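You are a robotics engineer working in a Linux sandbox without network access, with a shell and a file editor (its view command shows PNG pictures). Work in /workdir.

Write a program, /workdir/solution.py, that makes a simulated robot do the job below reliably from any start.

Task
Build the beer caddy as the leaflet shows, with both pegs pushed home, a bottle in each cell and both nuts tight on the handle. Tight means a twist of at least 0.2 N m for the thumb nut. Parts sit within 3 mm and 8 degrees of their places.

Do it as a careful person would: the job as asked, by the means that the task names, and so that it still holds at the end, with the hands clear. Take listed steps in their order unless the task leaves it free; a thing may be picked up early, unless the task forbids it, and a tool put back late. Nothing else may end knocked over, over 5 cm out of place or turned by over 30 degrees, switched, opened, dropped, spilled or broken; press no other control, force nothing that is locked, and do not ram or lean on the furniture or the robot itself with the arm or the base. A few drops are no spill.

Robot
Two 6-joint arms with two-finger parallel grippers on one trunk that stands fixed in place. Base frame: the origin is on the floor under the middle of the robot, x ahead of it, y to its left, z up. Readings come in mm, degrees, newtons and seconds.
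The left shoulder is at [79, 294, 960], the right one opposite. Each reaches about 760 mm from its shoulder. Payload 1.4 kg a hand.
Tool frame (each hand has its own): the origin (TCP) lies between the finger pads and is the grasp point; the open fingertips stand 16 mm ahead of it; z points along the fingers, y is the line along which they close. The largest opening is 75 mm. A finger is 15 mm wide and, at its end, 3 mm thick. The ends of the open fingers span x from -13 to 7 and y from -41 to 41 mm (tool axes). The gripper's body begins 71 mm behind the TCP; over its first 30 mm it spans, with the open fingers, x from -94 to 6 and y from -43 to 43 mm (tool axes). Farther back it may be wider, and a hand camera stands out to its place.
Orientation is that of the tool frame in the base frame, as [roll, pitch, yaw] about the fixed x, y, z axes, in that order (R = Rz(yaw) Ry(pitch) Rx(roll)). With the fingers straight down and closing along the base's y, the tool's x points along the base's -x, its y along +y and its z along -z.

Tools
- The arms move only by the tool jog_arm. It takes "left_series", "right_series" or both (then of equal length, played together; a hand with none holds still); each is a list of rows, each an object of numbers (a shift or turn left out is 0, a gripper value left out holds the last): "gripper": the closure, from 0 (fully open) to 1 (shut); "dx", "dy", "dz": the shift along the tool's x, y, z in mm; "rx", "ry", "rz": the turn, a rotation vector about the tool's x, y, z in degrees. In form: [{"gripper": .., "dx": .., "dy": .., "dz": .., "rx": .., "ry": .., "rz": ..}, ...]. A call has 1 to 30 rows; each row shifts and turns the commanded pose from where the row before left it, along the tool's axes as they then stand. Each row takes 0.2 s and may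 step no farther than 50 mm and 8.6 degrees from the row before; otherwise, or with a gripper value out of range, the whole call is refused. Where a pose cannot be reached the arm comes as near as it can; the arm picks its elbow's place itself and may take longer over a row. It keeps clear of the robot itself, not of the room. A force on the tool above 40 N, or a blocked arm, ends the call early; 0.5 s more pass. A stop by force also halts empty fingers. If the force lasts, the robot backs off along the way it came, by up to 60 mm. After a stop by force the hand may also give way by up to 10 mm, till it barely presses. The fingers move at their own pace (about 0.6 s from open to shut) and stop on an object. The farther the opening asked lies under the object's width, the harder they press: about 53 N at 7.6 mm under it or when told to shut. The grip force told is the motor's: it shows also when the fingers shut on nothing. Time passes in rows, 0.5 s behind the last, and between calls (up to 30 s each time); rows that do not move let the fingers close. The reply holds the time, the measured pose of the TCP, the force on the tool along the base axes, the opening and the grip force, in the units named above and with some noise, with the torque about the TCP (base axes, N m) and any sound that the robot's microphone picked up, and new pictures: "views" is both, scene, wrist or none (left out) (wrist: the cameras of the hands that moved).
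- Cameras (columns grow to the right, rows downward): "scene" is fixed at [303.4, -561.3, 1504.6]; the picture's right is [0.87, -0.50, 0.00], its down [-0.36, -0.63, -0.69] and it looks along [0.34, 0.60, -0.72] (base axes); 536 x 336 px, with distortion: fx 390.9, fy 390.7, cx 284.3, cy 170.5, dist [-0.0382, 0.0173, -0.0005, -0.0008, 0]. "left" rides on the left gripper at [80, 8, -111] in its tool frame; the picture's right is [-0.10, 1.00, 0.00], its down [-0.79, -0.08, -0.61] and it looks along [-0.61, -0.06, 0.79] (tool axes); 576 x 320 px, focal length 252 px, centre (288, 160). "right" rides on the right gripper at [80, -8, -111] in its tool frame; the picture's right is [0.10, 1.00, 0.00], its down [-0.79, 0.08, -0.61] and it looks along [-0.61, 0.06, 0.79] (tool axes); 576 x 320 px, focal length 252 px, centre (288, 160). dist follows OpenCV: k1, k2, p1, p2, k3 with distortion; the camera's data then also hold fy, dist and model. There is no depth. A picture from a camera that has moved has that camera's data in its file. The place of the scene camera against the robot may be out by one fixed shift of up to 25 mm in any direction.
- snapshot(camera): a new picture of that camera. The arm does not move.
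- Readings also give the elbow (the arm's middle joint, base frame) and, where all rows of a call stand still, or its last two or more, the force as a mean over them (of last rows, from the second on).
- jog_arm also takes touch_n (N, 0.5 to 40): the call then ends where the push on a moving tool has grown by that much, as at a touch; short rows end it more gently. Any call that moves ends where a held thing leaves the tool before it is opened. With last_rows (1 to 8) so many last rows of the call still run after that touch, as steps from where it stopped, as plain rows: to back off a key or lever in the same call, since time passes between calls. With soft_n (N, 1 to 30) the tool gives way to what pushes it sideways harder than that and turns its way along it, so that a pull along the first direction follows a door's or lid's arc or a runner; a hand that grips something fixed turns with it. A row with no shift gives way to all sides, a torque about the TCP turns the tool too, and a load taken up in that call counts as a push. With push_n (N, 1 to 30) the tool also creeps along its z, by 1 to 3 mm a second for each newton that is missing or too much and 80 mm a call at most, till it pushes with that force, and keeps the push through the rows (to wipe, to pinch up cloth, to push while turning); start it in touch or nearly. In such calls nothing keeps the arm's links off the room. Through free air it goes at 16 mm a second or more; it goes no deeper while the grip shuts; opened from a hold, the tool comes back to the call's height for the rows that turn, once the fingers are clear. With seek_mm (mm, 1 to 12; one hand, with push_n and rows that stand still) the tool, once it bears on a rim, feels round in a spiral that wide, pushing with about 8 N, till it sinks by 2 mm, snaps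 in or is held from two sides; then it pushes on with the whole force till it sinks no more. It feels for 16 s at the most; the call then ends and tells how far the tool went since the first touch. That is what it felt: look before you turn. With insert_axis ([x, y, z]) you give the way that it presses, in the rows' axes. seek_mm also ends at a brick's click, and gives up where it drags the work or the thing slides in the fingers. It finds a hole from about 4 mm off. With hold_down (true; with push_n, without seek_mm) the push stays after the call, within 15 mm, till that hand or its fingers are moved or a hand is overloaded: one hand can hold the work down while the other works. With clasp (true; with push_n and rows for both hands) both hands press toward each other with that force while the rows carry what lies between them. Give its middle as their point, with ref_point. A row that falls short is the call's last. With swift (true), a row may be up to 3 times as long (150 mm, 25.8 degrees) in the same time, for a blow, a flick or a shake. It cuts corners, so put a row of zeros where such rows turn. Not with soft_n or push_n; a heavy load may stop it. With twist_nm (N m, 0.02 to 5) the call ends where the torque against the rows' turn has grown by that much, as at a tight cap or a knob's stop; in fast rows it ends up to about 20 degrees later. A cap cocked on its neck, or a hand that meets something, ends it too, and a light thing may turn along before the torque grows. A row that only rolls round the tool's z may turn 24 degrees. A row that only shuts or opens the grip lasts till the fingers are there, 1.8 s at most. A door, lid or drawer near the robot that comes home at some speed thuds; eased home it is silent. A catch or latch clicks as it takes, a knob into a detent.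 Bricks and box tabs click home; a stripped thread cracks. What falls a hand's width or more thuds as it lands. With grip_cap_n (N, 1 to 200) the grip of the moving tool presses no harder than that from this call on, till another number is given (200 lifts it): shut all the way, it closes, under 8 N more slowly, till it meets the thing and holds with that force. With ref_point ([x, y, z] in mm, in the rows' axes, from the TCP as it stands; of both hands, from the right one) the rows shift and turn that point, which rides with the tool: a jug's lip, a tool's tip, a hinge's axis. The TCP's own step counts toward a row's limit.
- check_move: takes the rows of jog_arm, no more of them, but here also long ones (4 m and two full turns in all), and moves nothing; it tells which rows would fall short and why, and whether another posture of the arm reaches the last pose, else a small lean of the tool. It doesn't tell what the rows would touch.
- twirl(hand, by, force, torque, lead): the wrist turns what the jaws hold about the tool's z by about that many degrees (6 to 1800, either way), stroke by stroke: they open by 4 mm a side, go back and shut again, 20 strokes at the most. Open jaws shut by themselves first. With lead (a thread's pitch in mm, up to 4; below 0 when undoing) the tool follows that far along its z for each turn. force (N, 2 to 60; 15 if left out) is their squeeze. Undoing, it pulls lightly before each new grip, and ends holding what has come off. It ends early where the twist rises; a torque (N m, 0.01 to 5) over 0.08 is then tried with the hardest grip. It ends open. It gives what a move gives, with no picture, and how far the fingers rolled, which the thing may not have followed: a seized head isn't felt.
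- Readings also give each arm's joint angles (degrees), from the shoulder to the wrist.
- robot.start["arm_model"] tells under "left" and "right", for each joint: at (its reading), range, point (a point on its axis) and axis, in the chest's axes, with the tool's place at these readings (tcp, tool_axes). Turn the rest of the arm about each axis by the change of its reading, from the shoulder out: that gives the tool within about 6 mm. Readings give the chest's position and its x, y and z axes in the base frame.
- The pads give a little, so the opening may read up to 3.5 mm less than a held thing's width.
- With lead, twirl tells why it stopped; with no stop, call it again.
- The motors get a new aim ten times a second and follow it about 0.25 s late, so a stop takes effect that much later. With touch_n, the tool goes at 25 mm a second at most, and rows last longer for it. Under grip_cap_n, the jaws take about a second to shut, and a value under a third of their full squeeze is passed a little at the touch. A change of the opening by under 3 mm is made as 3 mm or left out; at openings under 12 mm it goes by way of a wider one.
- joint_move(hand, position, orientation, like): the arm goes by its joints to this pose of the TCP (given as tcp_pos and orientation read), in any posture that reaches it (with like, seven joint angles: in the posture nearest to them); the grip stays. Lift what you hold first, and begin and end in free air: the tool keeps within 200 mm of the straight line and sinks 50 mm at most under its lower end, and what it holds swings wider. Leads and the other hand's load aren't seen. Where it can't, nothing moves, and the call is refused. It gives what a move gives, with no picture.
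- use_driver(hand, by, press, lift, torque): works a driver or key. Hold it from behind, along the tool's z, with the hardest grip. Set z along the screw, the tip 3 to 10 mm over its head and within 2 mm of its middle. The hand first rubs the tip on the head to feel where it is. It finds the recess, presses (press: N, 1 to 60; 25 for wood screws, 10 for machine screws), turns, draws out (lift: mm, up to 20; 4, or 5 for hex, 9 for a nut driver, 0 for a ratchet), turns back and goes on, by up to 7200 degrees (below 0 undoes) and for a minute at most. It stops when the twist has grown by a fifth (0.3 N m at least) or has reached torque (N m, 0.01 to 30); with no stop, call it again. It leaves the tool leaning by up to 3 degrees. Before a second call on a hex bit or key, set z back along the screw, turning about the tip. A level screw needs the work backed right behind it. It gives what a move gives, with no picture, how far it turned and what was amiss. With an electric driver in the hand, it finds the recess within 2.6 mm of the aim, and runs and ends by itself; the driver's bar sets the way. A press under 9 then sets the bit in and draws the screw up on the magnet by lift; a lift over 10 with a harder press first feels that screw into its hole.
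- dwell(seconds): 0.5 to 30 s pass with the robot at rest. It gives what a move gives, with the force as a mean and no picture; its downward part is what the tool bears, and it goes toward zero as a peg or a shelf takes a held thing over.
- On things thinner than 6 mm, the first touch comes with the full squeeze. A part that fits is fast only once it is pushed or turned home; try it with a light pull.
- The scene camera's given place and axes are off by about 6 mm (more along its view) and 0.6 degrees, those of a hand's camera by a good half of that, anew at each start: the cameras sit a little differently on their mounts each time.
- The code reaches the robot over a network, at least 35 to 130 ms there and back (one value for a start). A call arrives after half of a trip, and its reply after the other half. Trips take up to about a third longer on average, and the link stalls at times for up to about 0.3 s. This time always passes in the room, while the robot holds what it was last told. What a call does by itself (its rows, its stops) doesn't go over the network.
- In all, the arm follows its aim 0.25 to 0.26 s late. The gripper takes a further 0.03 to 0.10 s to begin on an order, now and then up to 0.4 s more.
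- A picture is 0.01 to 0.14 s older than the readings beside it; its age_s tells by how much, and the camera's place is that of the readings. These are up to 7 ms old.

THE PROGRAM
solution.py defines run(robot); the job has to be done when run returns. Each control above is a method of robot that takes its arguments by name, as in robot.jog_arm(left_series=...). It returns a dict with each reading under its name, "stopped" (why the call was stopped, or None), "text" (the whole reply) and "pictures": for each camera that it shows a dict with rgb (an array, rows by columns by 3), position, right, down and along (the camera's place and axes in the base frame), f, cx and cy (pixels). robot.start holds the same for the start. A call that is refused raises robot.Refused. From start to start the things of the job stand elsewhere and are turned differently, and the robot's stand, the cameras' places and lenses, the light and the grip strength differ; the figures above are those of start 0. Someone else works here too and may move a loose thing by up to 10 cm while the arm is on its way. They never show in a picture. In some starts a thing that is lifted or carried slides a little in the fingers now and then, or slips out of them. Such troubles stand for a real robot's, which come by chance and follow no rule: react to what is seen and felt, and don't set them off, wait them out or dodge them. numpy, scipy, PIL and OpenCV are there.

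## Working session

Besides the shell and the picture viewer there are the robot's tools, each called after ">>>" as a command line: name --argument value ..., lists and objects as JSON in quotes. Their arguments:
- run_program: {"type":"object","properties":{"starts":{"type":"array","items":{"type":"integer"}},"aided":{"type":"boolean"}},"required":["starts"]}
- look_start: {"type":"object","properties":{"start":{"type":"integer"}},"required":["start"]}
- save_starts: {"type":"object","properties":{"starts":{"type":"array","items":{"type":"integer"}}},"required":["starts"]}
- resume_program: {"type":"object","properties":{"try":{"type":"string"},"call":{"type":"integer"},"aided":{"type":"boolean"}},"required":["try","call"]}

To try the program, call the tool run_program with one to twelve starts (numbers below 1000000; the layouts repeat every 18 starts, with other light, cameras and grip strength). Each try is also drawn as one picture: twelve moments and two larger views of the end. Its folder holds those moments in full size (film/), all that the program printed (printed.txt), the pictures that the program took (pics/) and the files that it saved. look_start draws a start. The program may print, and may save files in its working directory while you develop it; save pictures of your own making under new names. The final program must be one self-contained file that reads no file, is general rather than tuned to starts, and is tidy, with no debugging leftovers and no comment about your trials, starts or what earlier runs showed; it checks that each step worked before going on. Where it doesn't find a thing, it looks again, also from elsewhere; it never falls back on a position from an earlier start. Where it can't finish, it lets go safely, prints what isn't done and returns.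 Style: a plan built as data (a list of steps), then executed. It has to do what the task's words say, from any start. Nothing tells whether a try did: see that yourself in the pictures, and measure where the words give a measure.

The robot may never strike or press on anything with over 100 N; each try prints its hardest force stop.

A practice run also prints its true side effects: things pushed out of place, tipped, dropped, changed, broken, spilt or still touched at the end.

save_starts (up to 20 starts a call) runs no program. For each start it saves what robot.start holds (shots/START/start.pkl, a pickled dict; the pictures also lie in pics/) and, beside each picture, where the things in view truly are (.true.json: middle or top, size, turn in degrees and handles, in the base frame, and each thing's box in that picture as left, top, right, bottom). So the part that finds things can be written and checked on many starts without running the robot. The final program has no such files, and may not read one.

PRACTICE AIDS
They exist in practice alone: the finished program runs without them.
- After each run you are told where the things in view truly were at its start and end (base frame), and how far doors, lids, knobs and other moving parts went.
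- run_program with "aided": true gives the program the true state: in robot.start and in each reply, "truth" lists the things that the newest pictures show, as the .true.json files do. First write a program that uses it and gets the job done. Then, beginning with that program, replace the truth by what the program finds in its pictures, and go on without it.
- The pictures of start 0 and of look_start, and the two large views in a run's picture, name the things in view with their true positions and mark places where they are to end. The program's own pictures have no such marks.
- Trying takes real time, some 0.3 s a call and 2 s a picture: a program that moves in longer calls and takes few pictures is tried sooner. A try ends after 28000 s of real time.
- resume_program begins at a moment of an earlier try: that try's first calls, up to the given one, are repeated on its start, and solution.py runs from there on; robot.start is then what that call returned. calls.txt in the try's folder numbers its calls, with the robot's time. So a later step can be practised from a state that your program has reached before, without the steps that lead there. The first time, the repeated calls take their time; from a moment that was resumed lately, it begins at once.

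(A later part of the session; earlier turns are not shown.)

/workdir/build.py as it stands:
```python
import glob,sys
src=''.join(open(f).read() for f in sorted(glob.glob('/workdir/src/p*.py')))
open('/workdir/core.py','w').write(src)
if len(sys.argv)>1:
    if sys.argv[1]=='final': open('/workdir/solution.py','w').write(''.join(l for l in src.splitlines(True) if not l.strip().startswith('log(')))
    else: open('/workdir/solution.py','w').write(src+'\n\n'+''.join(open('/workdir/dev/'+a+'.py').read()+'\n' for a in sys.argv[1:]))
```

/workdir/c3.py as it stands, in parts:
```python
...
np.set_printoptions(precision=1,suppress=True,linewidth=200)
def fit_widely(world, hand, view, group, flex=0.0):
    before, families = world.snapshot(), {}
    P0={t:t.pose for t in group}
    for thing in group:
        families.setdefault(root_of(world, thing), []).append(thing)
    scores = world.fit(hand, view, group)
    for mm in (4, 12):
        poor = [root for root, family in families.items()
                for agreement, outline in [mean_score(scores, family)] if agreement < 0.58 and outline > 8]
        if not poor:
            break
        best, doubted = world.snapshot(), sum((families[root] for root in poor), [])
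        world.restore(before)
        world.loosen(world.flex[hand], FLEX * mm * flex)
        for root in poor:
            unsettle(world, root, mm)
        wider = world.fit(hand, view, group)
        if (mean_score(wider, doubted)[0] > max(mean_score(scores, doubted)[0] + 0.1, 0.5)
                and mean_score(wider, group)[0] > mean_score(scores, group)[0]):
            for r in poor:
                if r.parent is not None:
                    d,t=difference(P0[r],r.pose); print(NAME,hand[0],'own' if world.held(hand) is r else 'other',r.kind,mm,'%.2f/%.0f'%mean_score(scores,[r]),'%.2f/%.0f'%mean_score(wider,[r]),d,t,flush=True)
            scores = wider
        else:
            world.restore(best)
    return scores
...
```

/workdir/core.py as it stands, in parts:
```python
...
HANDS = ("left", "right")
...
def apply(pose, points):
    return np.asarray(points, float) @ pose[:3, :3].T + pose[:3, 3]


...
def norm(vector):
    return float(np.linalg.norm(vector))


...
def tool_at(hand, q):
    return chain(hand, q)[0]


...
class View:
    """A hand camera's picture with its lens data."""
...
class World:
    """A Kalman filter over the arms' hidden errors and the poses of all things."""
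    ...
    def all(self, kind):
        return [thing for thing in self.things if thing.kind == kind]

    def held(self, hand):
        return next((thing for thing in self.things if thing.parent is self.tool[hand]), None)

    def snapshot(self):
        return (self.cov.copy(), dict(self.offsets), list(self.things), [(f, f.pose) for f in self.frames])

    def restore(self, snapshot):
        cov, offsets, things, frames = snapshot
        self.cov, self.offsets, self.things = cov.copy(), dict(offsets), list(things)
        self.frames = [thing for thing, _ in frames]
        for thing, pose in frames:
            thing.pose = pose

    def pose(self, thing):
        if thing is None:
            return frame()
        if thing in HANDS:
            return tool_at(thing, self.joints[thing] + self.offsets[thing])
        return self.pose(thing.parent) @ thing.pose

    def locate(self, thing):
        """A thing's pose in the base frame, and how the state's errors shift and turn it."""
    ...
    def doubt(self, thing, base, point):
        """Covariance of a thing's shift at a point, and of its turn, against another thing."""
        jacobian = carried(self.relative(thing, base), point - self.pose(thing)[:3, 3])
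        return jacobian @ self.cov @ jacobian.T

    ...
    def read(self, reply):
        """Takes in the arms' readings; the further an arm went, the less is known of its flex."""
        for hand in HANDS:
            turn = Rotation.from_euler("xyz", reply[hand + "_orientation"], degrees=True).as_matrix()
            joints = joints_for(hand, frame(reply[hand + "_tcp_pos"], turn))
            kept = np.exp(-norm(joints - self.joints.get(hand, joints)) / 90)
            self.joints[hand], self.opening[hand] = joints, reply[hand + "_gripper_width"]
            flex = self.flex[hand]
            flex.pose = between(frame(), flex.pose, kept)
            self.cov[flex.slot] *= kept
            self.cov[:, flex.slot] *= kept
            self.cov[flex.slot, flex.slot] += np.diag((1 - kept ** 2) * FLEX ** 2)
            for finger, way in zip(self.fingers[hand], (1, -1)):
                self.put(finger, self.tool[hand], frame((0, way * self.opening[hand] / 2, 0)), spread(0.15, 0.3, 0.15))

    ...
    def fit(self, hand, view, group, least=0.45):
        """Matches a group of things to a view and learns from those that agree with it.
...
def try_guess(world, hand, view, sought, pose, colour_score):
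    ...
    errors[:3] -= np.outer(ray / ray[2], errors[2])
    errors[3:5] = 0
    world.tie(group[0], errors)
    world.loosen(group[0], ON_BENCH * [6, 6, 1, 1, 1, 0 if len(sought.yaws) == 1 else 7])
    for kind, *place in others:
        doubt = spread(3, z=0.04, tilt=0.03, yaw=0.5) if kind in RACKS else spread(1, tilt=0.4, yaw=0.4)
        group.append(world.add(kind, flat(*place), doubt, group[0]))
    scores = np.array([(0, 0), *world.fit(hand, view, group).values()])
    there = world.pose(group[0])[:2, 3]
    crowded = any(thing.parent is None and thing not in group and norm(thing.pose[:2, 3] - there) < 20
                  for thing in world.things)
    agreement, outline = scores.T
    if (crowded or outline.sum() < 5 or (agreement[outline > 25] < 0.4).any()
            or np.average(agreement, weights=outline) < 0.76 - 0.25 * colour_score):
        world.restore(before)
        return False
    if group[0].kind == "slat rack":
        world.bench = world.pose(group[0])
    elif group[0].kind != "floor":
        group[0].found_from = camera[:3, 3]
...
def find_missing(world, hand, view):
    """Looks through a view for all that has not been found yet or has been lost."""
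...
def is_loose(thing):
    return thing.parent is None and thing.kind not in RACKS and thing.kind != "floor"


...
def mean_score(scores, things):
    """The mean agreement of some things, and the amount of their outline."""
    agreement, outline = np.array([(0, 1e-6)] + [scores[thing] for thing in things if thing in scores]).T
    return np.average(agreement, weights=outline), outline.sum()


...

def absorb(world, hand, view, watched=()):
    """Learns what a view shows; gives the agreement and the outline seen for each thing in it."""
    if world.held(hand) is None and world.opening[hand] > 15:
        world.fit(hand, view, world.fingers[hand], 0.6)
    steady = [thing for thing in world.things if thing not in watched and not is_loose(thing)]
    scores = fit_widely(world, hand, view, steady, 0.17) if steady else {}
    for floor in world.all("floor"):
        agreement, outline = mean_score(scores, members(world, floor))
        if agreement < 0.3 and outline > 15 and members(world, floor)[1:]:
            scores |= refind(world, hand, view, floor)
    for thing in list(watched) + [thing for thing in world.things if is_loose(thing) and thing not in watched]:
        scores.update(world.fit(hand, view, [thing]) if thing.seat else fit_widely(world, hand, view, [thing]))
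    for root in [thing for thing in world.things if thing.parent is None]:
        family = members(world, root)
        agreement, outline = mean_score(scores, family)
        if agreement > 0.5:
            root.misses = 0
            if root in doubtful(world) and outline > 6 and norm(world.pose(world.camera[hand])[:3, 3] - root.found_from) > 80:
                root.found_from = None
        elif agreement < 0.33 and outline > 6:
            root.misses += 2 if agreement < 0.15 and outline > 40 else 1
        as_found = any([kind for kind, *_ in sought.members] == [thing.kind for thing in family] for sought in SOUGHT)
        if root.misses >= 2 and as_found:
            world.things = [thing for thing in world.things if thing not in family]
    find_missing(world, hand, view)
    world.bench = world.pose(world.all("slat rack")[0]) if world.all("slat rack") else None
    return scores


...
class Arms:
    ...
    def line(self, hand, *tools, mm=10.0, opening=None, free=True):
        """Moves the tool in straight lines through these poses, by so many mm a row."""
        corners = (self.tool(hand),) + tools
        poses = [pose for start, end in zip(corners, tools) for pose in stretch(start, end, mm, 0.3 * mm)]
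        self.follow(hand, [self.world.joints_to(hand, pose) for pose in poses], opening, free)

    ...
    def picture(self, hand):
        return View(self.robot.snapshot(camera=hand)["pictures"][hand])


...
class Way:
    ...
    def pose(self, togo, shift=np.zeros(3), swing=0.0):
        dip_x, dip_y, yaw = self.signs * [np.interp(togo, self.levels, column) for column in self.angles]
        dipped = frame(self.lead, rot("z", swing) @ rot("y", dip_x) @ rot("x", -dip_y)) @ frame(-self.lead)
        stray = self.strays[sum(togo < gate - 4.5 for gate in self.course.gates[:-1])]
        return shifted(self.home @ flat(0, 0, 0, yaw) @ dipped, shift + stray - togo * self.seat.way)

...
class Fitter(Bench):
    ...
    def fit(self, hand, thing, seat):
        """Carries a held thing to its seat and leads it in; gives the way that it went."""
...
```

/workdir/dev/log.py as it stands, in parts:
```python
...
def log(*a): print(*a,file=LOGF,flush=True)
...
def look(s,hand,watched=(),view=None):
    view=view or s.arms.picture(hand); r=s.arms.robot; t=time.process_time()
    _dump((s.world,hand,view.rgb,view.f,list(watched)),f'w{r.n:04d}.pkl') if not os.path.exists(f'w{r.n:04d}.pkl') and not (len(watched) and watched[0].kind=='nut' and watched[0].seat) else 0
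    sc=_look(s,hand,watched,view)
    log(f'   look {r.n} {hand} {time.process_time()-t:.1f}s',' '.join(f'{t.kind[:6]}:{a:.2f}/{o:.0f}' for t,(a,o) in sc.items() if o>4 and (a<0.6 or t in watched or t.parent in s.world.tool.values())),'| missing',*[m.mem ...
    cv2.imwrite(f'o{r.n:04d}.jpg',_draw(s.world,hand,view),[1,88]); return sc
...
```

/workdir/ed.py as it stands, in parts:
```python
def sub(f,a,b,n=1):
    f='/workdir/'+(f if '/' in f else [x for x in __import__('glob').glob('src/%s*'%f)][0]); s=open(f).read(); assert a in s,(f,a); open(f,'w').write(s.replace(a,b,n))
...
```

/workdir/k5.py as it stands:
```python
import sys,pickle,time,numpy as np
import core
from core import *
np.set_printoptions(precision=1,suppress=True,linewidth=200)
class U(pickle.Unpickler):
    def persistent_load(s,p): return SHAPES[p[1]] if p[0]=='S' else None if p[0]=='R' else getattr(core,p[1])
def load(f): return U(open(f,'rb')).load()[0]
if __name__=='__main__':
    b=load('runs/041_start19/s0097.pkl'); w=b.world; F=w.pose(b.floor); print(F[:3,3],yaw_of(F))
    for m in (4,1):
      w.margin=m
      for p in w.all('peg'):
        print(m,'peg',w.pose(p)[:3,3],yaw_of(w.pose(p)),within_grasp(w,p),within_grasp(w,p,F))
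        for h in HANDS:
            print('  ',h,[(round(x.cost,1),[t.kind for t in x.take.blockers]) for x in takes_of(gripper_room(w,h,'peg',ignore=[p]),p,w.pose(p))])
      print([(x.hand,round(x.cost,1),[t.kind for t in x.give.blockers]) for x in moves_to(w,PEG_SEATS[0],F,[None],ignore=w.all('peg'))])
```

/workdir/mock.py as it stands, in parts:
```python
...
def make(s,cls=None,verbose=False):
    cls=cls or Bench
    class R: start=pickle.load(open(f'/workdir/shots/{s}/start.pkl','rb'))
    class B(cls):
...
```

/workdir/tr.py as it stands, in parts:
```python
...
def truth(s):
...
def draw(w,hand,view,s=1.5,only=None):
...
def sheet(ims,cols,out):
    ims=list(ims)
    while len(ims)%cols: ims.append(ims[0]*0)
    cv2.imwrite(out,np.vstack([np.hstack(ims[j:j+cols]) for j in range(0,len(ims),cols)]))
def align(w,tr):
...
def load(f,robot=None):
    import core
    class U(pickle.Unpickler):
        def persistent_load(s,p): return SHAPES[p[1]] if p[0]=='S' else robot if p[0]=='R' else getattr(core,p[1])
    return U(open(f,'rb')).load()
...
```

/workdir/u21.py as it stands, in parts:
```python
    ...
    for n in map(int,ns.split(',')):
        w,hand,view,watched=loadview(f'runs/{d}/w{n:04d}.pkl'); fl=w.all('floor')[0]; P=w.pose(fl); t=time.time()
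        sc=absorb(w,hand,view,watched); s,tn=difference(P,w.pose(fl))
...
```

```bash
cd /workdir && cat > c4.py <<'E'
# first two looks on saved starts: consistency with the truth
from tr import *
import sys,os
def report(w,s):
    tr=truth(s); A=align(w,tr); out=[]; z=[]
    for t in w.things:
        if t.parent is not None: continue
        P=w.pose(t); c=[(norm(T[:2,3]-(A@P)[:2,3]),i) for i,(n,T) in enumerate(tr) if n==t.kind]
        if not c: continue
        d,i=min(c); out.append((d,t.kind))
        if d<70:
            _,J=w.locate(t); C=(J@w.cov@J.T)[:2,:2]+np.eye(2); e=tr[i][1][:2,3]-P[:2,3]; z.append(np.sqrt(e@np.linalg.solve(C,e)))
    return out,max(z+[0])
if __name__=='__main__':
  for s in eval(sys.argv[1]):
    st=pickle.load(open(f'shots/{s}/start.pkl','rb')); w=World(); w.read(st)
    views={h:View(st['pictures'][h]) for h in HANDS}
    absorb(w,'left',views['left']); n=len(w.things); sc=absorb(w,'right',views['right']); find_missing(w,'left',views['left'])
    out,z=report(w,s)
    print(s,n,len(w.things),'score %.2f/%.0f'%mean_score(sc,list(sc)),'worst %.1f %s'%max(out+[(0,'')]),'z %.1f'%z,'|',' '.join(f'{t.kind[:6]}:{a:.2f}/{o:.0f}' for t,(a,o) in sc.items() if a<0.5 and o>6),flush=True)
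E
export OMP_NUM_THREADS=1; time (python c4.py "[*range(18),*range(500,521)]" > c4a.txt & python c4.py "[45,*range(521,559)]" > c4b.txt; wait); cat c4a.txt c4b.txt | cut -c1-150
```

```text
0 17 18 score 0.84/419 worst 1.6 nut z 3.4 | 
1 13 18 score 0.32/63 worst 57.2 bottle z 5.3 | bottle:0.35/9 peg:0.10/16 peg:0.02/11
2 13 18 score 0.88/114 worst 2.0 peg z 1.2 | 
3 17 18 score 0.85/603 worst 0.9 peg z 2.3 | 
4 14 17 score 0.79/173 worst 1.5 bottle z 0.7 | nut:0.26/12
5 11 17 score 0.71/168 worst 0.9 peg z 1.2 | 
6 5 16 score 0.92/73 worst 0.9 peg z 0.8 | 
7 16 19 score 0.81/462 worst 1.6 peg z 4.6 | 
8 14 18 score 0.85/455 worst 0.9 nut z 1.3 | 
9 15 15 score 0.63/90 worst 15.5 nut z 1.7 | board :0.24/12 end bo:0.32/11 bottle:0.46/13
10 14 18 score 0.83/515 worst 1.8 nut z 4.2 | nut:0.48/17
11 15 18 score 0.84/304 worst 0.9 nut z 1.9 | 
12 17 18 score 0.72/228 worst 0.9 bottle z 2.7 | 
13 16 18 score 0.72/508 worst 1.5 nut z 1.9 | divide:0.35/30 notche:0.01/58
14 13 15 score 0.79/155 worst 1.2 nut z 2.2 | handle:0.06/12
15 13 17 score 0.74/369 worst 427.2 divider stand z 2.0 | divide:0.43/25 notche:0.04/49
16 17 19 score 0.81/219 worst 1.4 bottle z 1.5 | 
17 15 18 score 0.68/276 worst 1.0 peg z 1.8 | floor:0.44/87 nut:0.19/13
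500 15 17 score 0.78/143 worst 1.2 nut z 2.1 | handle:0.11/18
501 14 16 score 0.77/383 worst 417.1 divider stand z 1.4 | notche:0.11/31
502 16 18 score 0.87/434 worst 1.4 bottle z 1.6 | 
503 16 19 score 0.79/209 worst 1.1 slat rack z 1.6 | nut:0.11/15
504 14 17 score 0.90/409 worst 1.1 nut z 3.5 | 
505 14 15 score 0.11/63 worst 46.6 bottle z 6.0 | handle:0.10/29 peg:0.11/12 peg:0.01/16
506 13 16 score 0.85/389 worst 1.3 peg z 2.2 | 
507 13 17 score 0.80/116 worst 1.1 floor z 1.6 | 
508 16 17 score 0.85/202 worst 1.2 handle z 1.1 | 
509 14 18 score 0.84/567 worst 0.8 bottle z 2.4 | 
510 6 15 score 0.56/125 worst 45.0 floor z 9.9 | nut:0.04/13
511 14 17 score 0.80/329 worst 1.6 bottle z 2.8 | 
512 13 17 score 0.88/461 worst 4.7 bottle z 1.7 | 
513 13 16 score 0.85/289 worst 1.8 peg z 1.7 | 
514 10 16 score 0.85/348 worst 2.2 nut z 2.1 | 
515 15 17 score 0.79/161 worst 402.7 divider stand z 2.1 | divide:0.31/7
516 14 18 score 0.56/116 worst 9.4 bottle z 4.1 | peg:0.07/23
517 15 17 score 0.72/459 worst 380.6 divider stand z 2.2 | notche:0.01/54
518 15 17 score 0.79/139 worst 1.2 peg z 2.0 | handle:0.11/18
519 11 13 score 0.88/99 worst 429.4 divider stand z 1.1 | 
520 15 18 score 0.80/181 worst 4.0 bottle z 3.4 | 
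45 14 14 score 0.27/117 worst 1.1 peg z 3.3 | board :0.17/12 end bo:0.23/13 bottle:0.38/23 handle:0.47/38 peg:0.01/15 nut:0.02/15
521 14 18 score 0.75/155 worst 3.3 bottle z 1.6 | nut:0.10/13
522 15 16 score 0.86/388 worst 1.2 nut z 5.0 | 
523 14 16 score 0.35/79 worst 32.6 floor z 3.4 | bottle:0.49/15 peg:0.02/16 peg:0.03/11
524 14 16 score 0.79/218 worst 311.3 divider stand z 1.0 | bottle:0.39/34
525 12 16 score 0.83/169 worst 0.8 nut z 1.1 | 
526 13 17 score 0.87/382 worst 0.7 bottle z 1.3 | 
527 11 17 score 0.65/160 worst 1.1 peg z 1.1 | 
528 12 14 score 0.69/64 worst 2.2 nut z 0.8 | nut:0.13/12
529 15 19 score 0.80/351 worst 1.7 bottle z 4.9 | 
530 15 17 score 0.88/491 worst 1.2 nut z 1.9 | 
531 8 17 score 0.75/158 worst 3.2 peg z 5.2 | 
532 13 17 score 0.83/495 worst 1.7 nut z 1.0 | 
533 12 17 score 0.85/363 worst 1.1 peg z 3.9 | 
534 15 18 score 0.71/176 worst 1.4 peg z 1.9 | peg:0.31/25
535 16 17 score 0.83/195 worst 380.7 divider stand z 1.5 | 
536 13 17 score 0.54/44 worst 3.5 floor z 1.6 | handle:0.23/19
537 11 16 score 0.75/187 worst 1.3 divider stand z 1.0 | 
538 15 18 score 0.77/173 worst 1.5 floor z 0.8 | 
539 14 17 score 0.75/178 worst 1.4 bottle z 1.4 | nut:0.14/14
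540 13 17 score 0.76/64 worst 10.1 divider stand z 5.0 | 
541 15 17 score 0.89/280 worst 0.8 peg z 1.9 | 
542 10 12 score 0.95/73 worst 1.7 nut z 0.9 | 
543 12 17 score 0.71/99 worst 14.8 floor z 1.9 | 
544 16 17 score 0.86/198 worst 1.0 handle z 1.3 | 
545 11 17 score 0.72/172 worst 1.0 peg z 0.6 | 
546 2 14 score 0.88/51 worst 1.4 peg z 0.3 | 
547 8 12 score 0.79/301 worst 1.5 bottle z 2.7 | 
548 13 19 score 0.83/352 worst 1.3 nut z 1.3 | 
549 16 16 score 0.86/146 worst 3.6 peg z 2.3 | 
550 12 17 score 0.86/491 worst 1.8 nut z 2.9 | 
551 13 17 score 0.84/286 worst 1.2 bottle z 1.7 | 
552 13 15 score 0.63/97 worst 22.7 bottle z 3.8 | nut:0.01/6
553 15 16 score 0.80/227 worst 1.2 nut z 2.0 | handle:0.31/15
554 14 17 score 0.81/142 worst 1.8 bottle z 1.6 | handle:0.23/21
555 14 18 score 0.83/337 worst 0.8 peg z 3.6 | 
556 18 18 score 0.88/452 worst 1.2 bottle z 2.6 | 
557 15 18 score 0.73/186 worst 0.8 nut z 1.2 | nut:0.06/15
558 17 18 score 0.86/449 worst 0.9 nut z 4.1 | 
real	1m34.240s
user	3m0.825s
sys	0m0.258s
```

```bash
cd /workdir && cat ed.py && cat > e81.py <<'E'
from ed import *
sub('p5','''def fit_widely(world, hand, view, group, flex=0.0):
    """Fits a group; what agrees badly is tried again with more doubt, and the better fit is kept.

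    flex is the share of that doubt that also falls on the camera's own place."""
''','''def fit_widely(world, hand, view, group, flex=0.0):
    """Fits a group; what agrees badly is tried again with more doubt, and the better fit is kept.

    flex is the share of that doubt that also falls on the camera's own place. What the hand itself holds
    is not tried again, since its camera looks along the way in which that slides."""
''')
sub('p5','''        poor = [root for root, family in families.items()
''','''        poor = [root for root, family in families.items() if root is not world.held(hand)
''')
sub('p5','''def absorb(world''','''def adrift(world, hand, things):
    """Those of some things whose place before a camera is so doubtful that any like outline might be taken for theirs."""
    return [thing for thing in things
            if np.trace(world.doubt(thing, world.camera[hand], world.pose(thing)[:3, 3])[:3, :3]) > 9 ** 2]


def fit_together(world, hand, view, things):
    """Fits things to a view all at once, in several tries; the best is kept only if most of their outline agrees."""
    before, best = world.snapshot(), (0.0, {}, world.snapshot())
    for _ in range(4):
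        scores = world.fit(hand, view, things)
        agreement, outline = mean_score(scores, things)
        best = max(best, ((agreement - 0.52) * (outline > 15) * outline, scores, world.snapshot()), key=lambda entry: entry[0])
        world.restore(before)
        if agreement > 0.72 or not scores:
            break
    world.restore(best[2])
    return best[1]


def absorb(world''')
sub('p5','''    steady = [thing for thing in world.things if thing not in watched and not is_loose(thing)]
    scores = fit_widely(world, hand, view, steady, 0.17) if steady else {}
''','''    others = [thing for thing in world.things if thing not in watched]
    scores = fit_together(world, hand, view, others) if 2 * len(adrift(world, hand, others)) > len(others) else {}
    others = [thing for thing in others if scores.get(thing, [0])[0] < 0.45]
    ADRIFT
''')
E
echo
```

```text
def sub(f,a,b,n=1):
    f='/workdir/'+(f if '/' in f else [x for x in __import__('glob').glob('src/%s*'%f)][0]); s=open(f).read(); assert a in s,(f,a); open(f,'w').write(s.replace(a,b,n))
def span(f,a,b,new):
    """replace from the start of a up to (not including) b"""
    f='/workdir/'+(f if '/' in f else [x for x in __import__('glob').glob('src/%s*'%f)][0]); s=open(f).read(); i=s.index(a); j=s.index(b,i+1) if b else len(s); open(f,'w').write(s[:i]+new+s[j:])
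```

```bash
cd /workdir && cp -r src src_e80 && cat > e81.py <<'E'
from ed import *
sub('p5','''    flex is the share of that doubt that also falls on the camera's own place."""
''','''    flex is the share of that doubt that also falls on the camera's own place. What the hand itself holds
    is not tried again, since its camera looks along the way in which that slides."""
''')
sub('p5','''        poor = [root for root, family in families.items()
''','''        poor = [root for root, family in families.items() if root is not world.held(hand)
''')
sub('p5','''def absorb(world''','''def doubt_between(world, thing, base, point):
    """By how much (mm) a point that goes with a thing may be off against another thing."""
    return np.sqrt(np.trace(world.doubt(thing, base, point)[:3, :3]))


def is_adrift(world, hand):
    """Whether a camera's place over the bench is so doubtful that it might take one outline for another."""
    return not any(doubt_between(world, rack, world.camera[hand], apply(rack.pose, (100, -250, 0))) < 9
                   for rack in world.all("slat rack"))


def fit_together(world, hand, view, things):
    """Fits things all at once, in several tries; the best one is kept only if most of their outline agrees."""
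    before, found = world.snapshot(), [(0.0, {}, world.snapshot())]
    for _ in range(5 * bool(things)):
        scores = world.fit(hand, view, things)
        agreement, outline = mean_score(scores, things)
        found.append(((agreement - 0.56) * (outline > 20) * outline, scores, world.snapshot()))
        world.restore(before)
        if agreement > 0.76 or not scores:
            break
    _, scores, best = max(found, key=lambda entry: entry[0])
    world.restore(best)
    return scores


def absorb(world''')
sub('p5','''    steady = [thing for thing in world.things if thing not in watched and not is_loose(thing)]
    scores = fit_widely(world, hand, view, steady, 0.17) if steady else {}
''','''    steady = [thing for thing in world.things if thing not in watched and not is_loose(thing)]
    loose = [thing for thing in world.things if thing not in watched and is_loose(thing)]
    if is_adrift(world, hand):
        scores, loose = fit_together(world, hand, view, steady + loose), []
    else:
        scores = fit_widely(world, hand, view, steady, 0.17)
''')
sub('p5','''list(watched) + [thing for thing in world.things if is_loose(thing) and thing not in watched]:''','''[*watched, *loose]:''')
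sub('p5','''    there = world.pose(group[0])[:2, 3]
    crowded = any(thing.parent is None and thing not in group and norm(thing.pose[:2, 3] - there) < 20
                  for thing in world.things)
''','''    there = world.pose(group[0])[:3, 3]
    crowded = any(norm(thing.pose[:3, 3] - there)
                  < 20 + 2.5 * (thing.kind == group[0].kind) * doubt_between(world, group[0], thing, there)
                  for thing in world.things if thing.parent is None and thing not in group)
''')
E
python e81.py && python build.py && export OMP_NUM_THREADS=1; time (python c4.py "[*range(18),*range(500,521)]" > c4c.txt & python c4.py "[45,*range(521,559)]" > c4d.txt; wait); cat c4c.txt c4d.txt | awk '{split($5,a,"/"); if (a[1]<0.72 || $7>4 || $(index($0,"divider stand")?11:10)>4.5) print}' | cut -c1-150
```

```text
1 13 16 score 0.00/0 worst 45.7 floor z 4.1 | 
9 15 16 score 0.73/68 worst 7.9 floor z 2.0 | nut:0.45/18
13 16 18 score 0.71/506 worst 1.6 nut z 1.6 | divide:0.35/30 notche:0.01/60
15 13 18 score 0.74/369 worst 427.4 divider stand z 2.6 | divide:0.43/25 notche:0.04/49
501 14 16 score 0.77/383 worst 417.1 divider stand z 0.7 | notche:0.12/30
503 16 19 score 0.78/209 worst 1.1 slat rack z 1.8 | nut:0.11/14
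505 14 16 score 0.00/0 worst 19.7 bottle z 1.4 | 
510 6 17 score 0.57/117 worst 23.3 bottle z 5.0 | bottle:0.37/55
515 15 17 score 0.80/159 worst 402.7 divider stand z 1.8 | divide:0.26/7
516 14 16 score 0.00/0 worst 24.6 bottle z 1.8 | 
517 15 17 score 0.71/462 worst 380.8 divider stand z 2.2 | notche:0.01/55
519 11 13 score 0.87/100 worst 429.3 divider stand z 1.2 | 
521 14 18 score 0.70/151 worst 14.9 bottle z 1.9 | bottle:0.36/11 nut:0.09/14
522 15 16 score 0.86/390 worst 1.2 slat rack z 5.5 | 
523 14 15 score 0.00/0 worst 23.8 bottle z 1.4 | 
526 13 17 score 0.87/382 worst 0.6 slat rack z 1.1 | 
527 11 17 score 0.66/160 worst 1.0 peg z 1.6 | 
528 12 14 score 0.68/61 worst 2.0 nut z 0.7 | nut:0.14/12
531 8 17 score 0.74/157 worst 9.1 floor z 1.7 | nut:0.47/15
534 15 16 score 0.71/178 worst 1.4 peg z 1.5 | peg:0.31/25
535 16 18 score 0.83/196 worst 380.8 divider stand z 1.4 | 
536 13 17 score 0.58/61 worst 1.3 peg z 1.6 | handle:0.24/23
543 12 17 score 0.71/99 worst 1.2 bottle z 1.1 | 
552 13 15 score 0.65/94 worst 2.2 bottle z 1.0 | 
558 17 18 score 0.86/448 worst 0.8 slat rack z 3.6 | 
real	1m38.928s
user	3m12.324s
sys	0m0.190s
```

```bash
cd /workdir && cat > c6.py <<'E'
from c4 import *
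ims=[]
for s in eval(sys.argv[1]):
    st=pickle.load(open(f'shots/{s}/start.pkl','rb')); w=World(); w.read(st)
    views={h:View(st['pictures'][h]) for h in HANDS}
    absorb(w,'left',views['left']); a=draw(w,'left',views['left'],1); b=draw(w,'right',views['right'],1); sc=absorb(w,'right',views['right'])
    ims+=[a,b,draw(w,'right',views['right'],1)]; print(s,w.offsets,[(round(d),k) for d,k in report(w,s)[0]])
sheet(ims,3,'v/a.png')
E
OMP_NUM_THREADS=1 python c6.py "[1,505,510,523]"
```

```text
1 {'left': array([-0.  , -0.26, -0.28, -0.62,  0.29, -0.26]), 'right': array([-0.  , -0.63, -0.27,  2.75, -0.43, -4.13])} [(0, 'slat rack'), (0, 'bottle'), (0, 'bottle'), (0, 'handle'), (2, 'peg'), (1, 'peg'), (0, 'nut'), (46, 'floor'), (19, 'bottle'), (30, 'nut')]
505 {'left': array([ 0.  , -0.31, -0.34, -0.68,  0.2 , -0.18]), 'right': array([ 0.  ,  0.38,  0.38,  0.75, -1.43, -0.03])} [(0, 'slat rack'), (0, 'bottle'), (1, 'bottle'), (0, 'handle'), (1, 'peg'), (0, 'peg'), (0, 'nut'), (1, 'nut'), (20, 'bottle')]
510 {'left': array([ 0.88, -0.49,  0.93,  0.99, -0.43,  1.56]), 'right': array([-1.3 , -0.68, -0.6 ,  1.34,  0.82, -0.86])} [(23, 'bottle'), (7, 'bottle'), (3, 'handle'), (4, 'peg'), (2, 'peg'), (2, 'nut'), (4, 'slat rack'), (1, 'floor'), (4, 'divider stand'), (7, 'nut')]
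523 {'left': array([-0.  , -0.31, -0.32, -0.48,  0.31, -0.16]), 'right': array([ 0.  ,  0.27,  0.29,  0.91, -1.36, -0.04])} [(0, 'slat rack'), (0, 'bottle'), (0, 'bottle'), (0, 'handle'), (1, 'peg'), (1, 'peg'), (0, 'nut'), (1, 'nut'), (24, 'bottle')]
```

View /workdir/v/a.png

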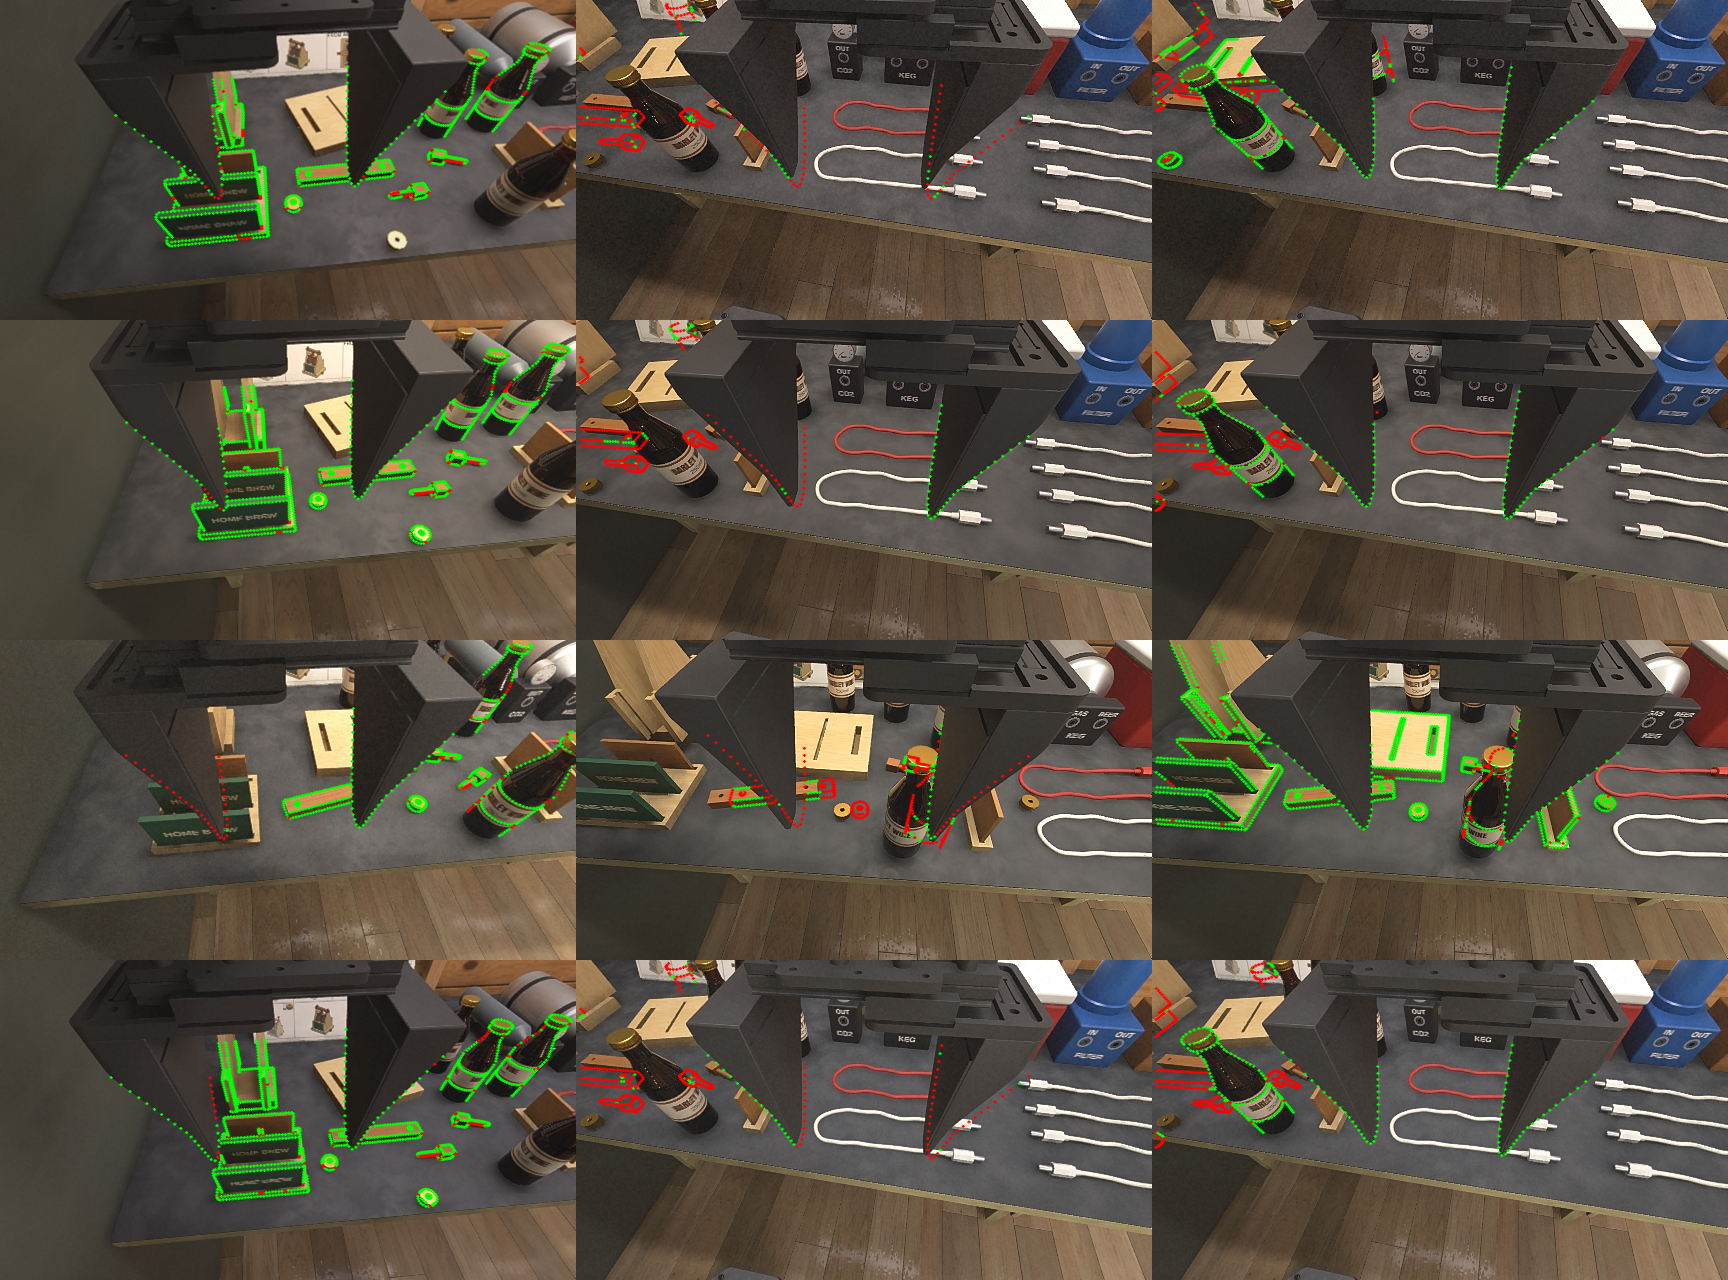

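```bash
cd /workdir && cat > c5.py <<'E'
# open-loop replay of the looks before the first grasp
from c4 import *
from k5 import U
import re,core
from PIL import Image
def looks(d):
    seen=[]
    for l in open(f'runs/{d}/log.txt'):
        if 'grasp' in l: break
        m=re.match(r'\s+look (\d+) (left|right)',l)
        if m and (int(m[1]),m[2]) not in seen: seen.append((int(m[1]),m[2]))
    for n,h in seen:
        w,hand,rgb,f,_=U(open(f'runs/{d}/w{n:04d}.pkl','rb')).load()
        if hand!=h:
            if n: continue
            rgb=np.asarray(Image.open(f'runs/{d}/pics/000_{h}.png').convert('RGB')); f=json.load(open(f'runs/{d}/pics/000_{h}.json')); f=f.get('f') or f.get('fx') or f['focal_px']
        reply={}
        for k in HANDS:
            T=tool_at(k,w.joints[k]); reply.update({k+'_tcp_pos':T[:3,3],k+'_orientation':Rotation.from_matrix(T[:3,:3]).as_euler('xyz',degrees=True),k+'_gripper_width':w.opening[k]})
        yield n,h,reply,View(dict(rgb=rgb,f=f,cx=288,cy=160))
if __name__=='__main__':
  for d in sys.argv[1:]:
    w=World(); line=[]; first=None; s=int(d.split('start')[1])
    for n,h,reply,view in looks(d):
        w.read(reply); first=first or view
        ad=hasattr(core,'is_adrift') and is_adrift(w,h)
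        sc=absorb(w,h,view)
        if n==0 and h=='right': find_missing(w,'left',first)
        a,o=mean_score(sc,list(sc)); line.append(f"{h[0]}{'*'*ad}{a*100:.0f}/{o:.0f}")
    out,z=report(w,s)
    print(d,len(w.things),'worst %.1f %s'%max(out+[(0,'')]),'z %.1f'%z,'|',*line,flush=True)
E
cat runs/043_start45/pics/000_right.json | head -c 400; echo; python - <<'E'
import glob,os
best={}
for d in sorted(glob.glob('/workdir/runs/0[234]*')):
    n=os.path.basename(d)
    if os.path.exists(d+'/w0000.pkl') and int(n[:3])>=30: best.setdefault(int(n.split('start')[1]),[]).append(n)
print(best)
E
```

```text
{"position": [200.2, -441.5, 1104.6], "right": [-0.0944, 0.9955, 0.0058], "down": [0.7945, 0.0717, 0.6029], "along": [0.5998, 0.0615, -0.7978], "f": 252.2, "cx": 288.0, "cy": 160.0, "age_s": 0.048}
{1: ['032_start1'], 2: ['032_start2'], 3: ['032_start3'], 4: ['032_start4'], 5: ['032_start5'], 6: ['032_start6', '033_start6', '034_start6', '036_start6'], 7: ['032_start7'], 8: ['032_start8'], 9: ['033_start9', '034_start9'], 0: ['034_start0'], 10: ['034_start10'], 11: ['034_start11', '036_start11'], 12: ['034_start12'], 13: ['034_start13'], 14: ['034_start14'], 15: ['034_start15'], 16: ['034_start16'], 17: ['034_start17'], 21: ['034_start21'], 18: ['039_start18'], 25: ['039_start25', '040_start25'], 27: ['039_start27', '040_start27'], 28: ['039_start28'], 29: ['039_start29', '040_start29'], 30: ['039_start30'], 31: ['039_start31', '040_start31', '041_start31'], 32: ['039_start32', '040_start32'], 33: ['039_start33'], 34: ['039_start34', '040_start34'], 35: ['039_start35', '040_start35'], 39: ['039_start39'], 19: ['040_start19', '041_start19', '042_start19'], 20: ['040_start20', '041_start20'], 22: ['040_start22'], 23: ['040_start23'], 24: ['040_start24'], 40: ['042_start40'],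 41: ['042_start41'], 42: ['042_start42'], 43: ['042_start43'], 44: ['042_start44'], 37: ['043_start37'], 45: ['043_start45'], 46: ['043_start46'], 47: ['043_start47'], 48: ['043_start48'], 60: ['043_start60']}
```

```bash
cd /workdir && export OMP_NUM_THREADS=1; echo "043_start45 032_start1 032_start2 032_start3 032_start4 032_start5 036_start6 032_start7 032_start8 034_start9 034_start0 034_start10 036_start11 034_start12 034_start13 034_start14 034_start15 034_start16 034_start17 034_start21 039_start18 040_start25 040_start27" > la.txt; echo "039_start28 040_start29 039_start30 041_start31 040_start32 039_start33 040_start34 040_start35 039_start39 042_start19 041_start20 040_start22 040_start23 040_start24 042_start40 042_start41 042_start42 042_start43 042_start44 043_start37 043_start46 043_start47 043_start48 043_start60" > lb.txt; time (python c5.py $(cat la.txt) > c5a.txt 2>&1 & python c5.py $(cat lb.txt) > c5b.txt 2>&1; wait); cat c5a.txt c5b.txt | sed 's/_start/s/' | cut -c1-210
```

```text
043s45 19 worst 2.0 bottle z 10.6 | l*0/0 r*84/93 l92/317 r*78/139 r84/440 l88/186 l*85/483 l82/110 r79/193 r87/311 l82/318 l88/315 r87/420 l88/266 r83/454 r90/353 l89/362 l84/478 r79/316 l91/350 r88/443 r89/31
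032s1 19 worst 1.3 divider stand z 4.2 | l*0/0 r*0/0 l*75/436 l85/336 l83/542 l87/377 l84/410 l90/354 l79/307 r*76/336 l79/482
032s2 19 worst 5.8 peg z 1.9 | l*0/0 r*83/114 r*71/252
032s3 19 worst 1.2 bottle z 6.0 | l*0/0 r*85/601 r*68/161
032s4 19 worst 0.9 bottle z 5.9 | l*0/0 r*79/173 l80/499 l82/492 l78/396 l82/386 r87/295
032s5 19 worst 1.0 peg z 3.6 | l*0/0 r*72/166 l*83/324 r*83/297
036s6 19 worst 1.2 nut z 6.0 | l*0/0 r*92/73 l*89/161 r*86/440 r86/500 r83/326 r85/447
032s7 19 worst 1.3 divider stand z 0.6 | l*0/0 r*81/464
032s8 19 worst 5.0 bottle z 7.1 | l*0/0 r*85/453 l*82/86 l76/271 r*80/346 r74/98
034s9 19 worst 1.0 divider stand z 4.8 | l*0/0 r*82/54 l80/435 l85/351 l83/295 r83/367 l88/296 r86/337
034s0 19 worst 1.3 slat rack z 7.3 | l*0/0 r*84/419 l*82/80 r*86/472 r87/487
034s10 19 worst 1.6 nut z 4.9 | l*0/0 r*83/520 l*88/401 r82/437
036s11 19 worst 1.0 nut z 6.6 | l*0/0 r*84/302 l*92/340 r91/272 l85/330 r86/445
034s12 19 worst 1.1 peg z 6.6 | l*0/0 r*72/221 l*79/223 r86/319 l87/389 l80/289 l83/304 r84/414
034s13 19 worst 0.8 peg z 4.8 | l*0/0 r*71/506 r*85/363 r85/415
034s14 19 worst 0.8 bottle z 8.0 | l*0/0 r*79/155 l*88/422 r*81/348 r83/435 r83/514
034s15 19 worst 532.4 divider stand z 10.9 | l*0/0 r*75/378 l83/302 r70/74 l80/249 l77/551 r85/349 r78/488
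034s16 19 worst 1.0 peg z 5.6 | l*0/0 r*81/222 r*85/575 r*86/501
034s17 19 worst 0.8 bottle z 2.7 | l*0/0 r*81/228 l84/404 r*85/362 r*88/275 r93/397 r87/492
034s21 19 worst 0.9 floor z 4.0 | l*0/0 r*82/408 l*91/436 r84/463 r85/449
039s18 19 worst 1.3 slat rack z 7.4 | l*0/0 r*81/393 l*82/242 r*85/446
040s25 19 worst 483.9 divider stand z 6.7 | l*0/0 r*71/146 l*0/0 l*0/0 l*0/0 r*58/496 r85/309
040s27 19 worst 76.5 handle z 6.2 | l*0/0 r*75/317 l93/311 r*82/417 r83/397
039s28 19 worst 1.6 peg z 8.0 | l*0/0 r*86/400 l89/336 l88/177 l80/516 l90/475 l81/121 l90/361 r76/117 r86/404 r85/454
040s29 19 worst 0.9 nut z 9.7 | l*0/0 r*78/85 l*88/260 r83/452 r87/360 r88/396
039s30 19 worst 5.5 peg z 6.3 | l*0/0 r*73/230 r*84/370 l86/255 l88/373 l86/323 r*83/469
041s31 19 worst 0.7 nut z 8.3 | l*0/0 r*83/187 r72/418 r*71/225 l67/579 l86/271 r70/159 l88/257 r78/389 l75/238 l89/405 l94/171 r80/388 r82/384
040s32 19 worst 1.2 slat rack z 7.3 | l*0/0 r*86/467 r90/403 r86/424
039s33 19 worst 1.1 peg z 5.0 | l*0/0 r*87/515 r*81/241 l*86/432 r84/382
040s34 19 worst 0.8 peg z 1.5 | l*0/0 r*83/220 l83/397 l*87/442
040s35 19 worst 2.5 bottle z 4.0 | l*0/0 r*74/173 l82/359 r*85/316 r*84/398 r85/527 r88/406
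039s39 19 worst 0.8 nut z 4.9 | l*0/0 r*90/455 r*74/155 r89/380 r87/425
042s19 19 worst 1.1 peg z 1.8 | l*0/0 r*88/172 l83/544 l90/348 l86/453 r*81/436
041s20 19 worst 1.0 bottle z 4.8 | l*0/0 r*84/368 r*76/185 r87/336 r87/372 r83/524
040s22 19 worst 1.0 handle z 3.5 | l*0/0 r*83/229 l*80/192 l88/442 r*84/428 r85/520
040s23 19 worst 0.9 peg z 3.5 | l*0/0 r*85/475 r*83/65 r84/531 l87/421
040s24 19 worst 1.3 nut z 5.1 | l*0/0 r*81/124 r*86/303 l91/398 r86/364 r82/408 r88/555
042s40 19 worst 0.8 nut z 4.1 | l*0/0 r*89/390 l*86/186 r89/82 r91/515 r92/441
042s41 19 worst 1.0 bottle z 5.0 | l*0/0 r*75/217 l*82/572 l85/399 l84/284 l84/284 r*75/212 r79/446 l86/411
042s42 19 worst 2.0 nut z 3.1 | l*0/0 r*83/360 r87/258 r79/97 r82/340 r87/388
042s43 19 worst 1.6 bottle z 4.3 | l*0/0 r*82/357 r*87/386 r87/459
042s44 19 worst 1.1 nut z 11.9 | l*0/0 r*89/425 l91/252 r*69/139 l81/145 r81/312 r92/216 r86/481 r85/547 r85/430 l86/197 l94/168 r85/335 l81/413 r90/393 r81/313 r89/498
043s37 17 worst 21.0 handle z 7.9 | l*0/0 r*0/0 l*76/373 l79/461 l80/484 l84/261 l83/369 r*75/118 l80/430 l79/330 l86/360
043s46 19 worst 1.0 nut z 5.7 | l*0/0 r*83/390 l*88/299 l89/490 l79/207 l88/330 r83/538 r87/447
043s47 19 worst 0.8 peg z 7.9 | l*0/0 r*83/321 r*88/440 l*84/277 l80/203 r86/371 l88/270
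043s48 19 worst 0.8 peg z 6.2 | l*0/0 r*82/404 l*84/531 r81/366
043s60 19 worst 0.8 handle z 4.0 | l*0/0 r*83/122 l*80/249 r*90/285 r88/409 r85/572
real	1m24.428s
user	2m41.671s
sys	0m0.306s
```

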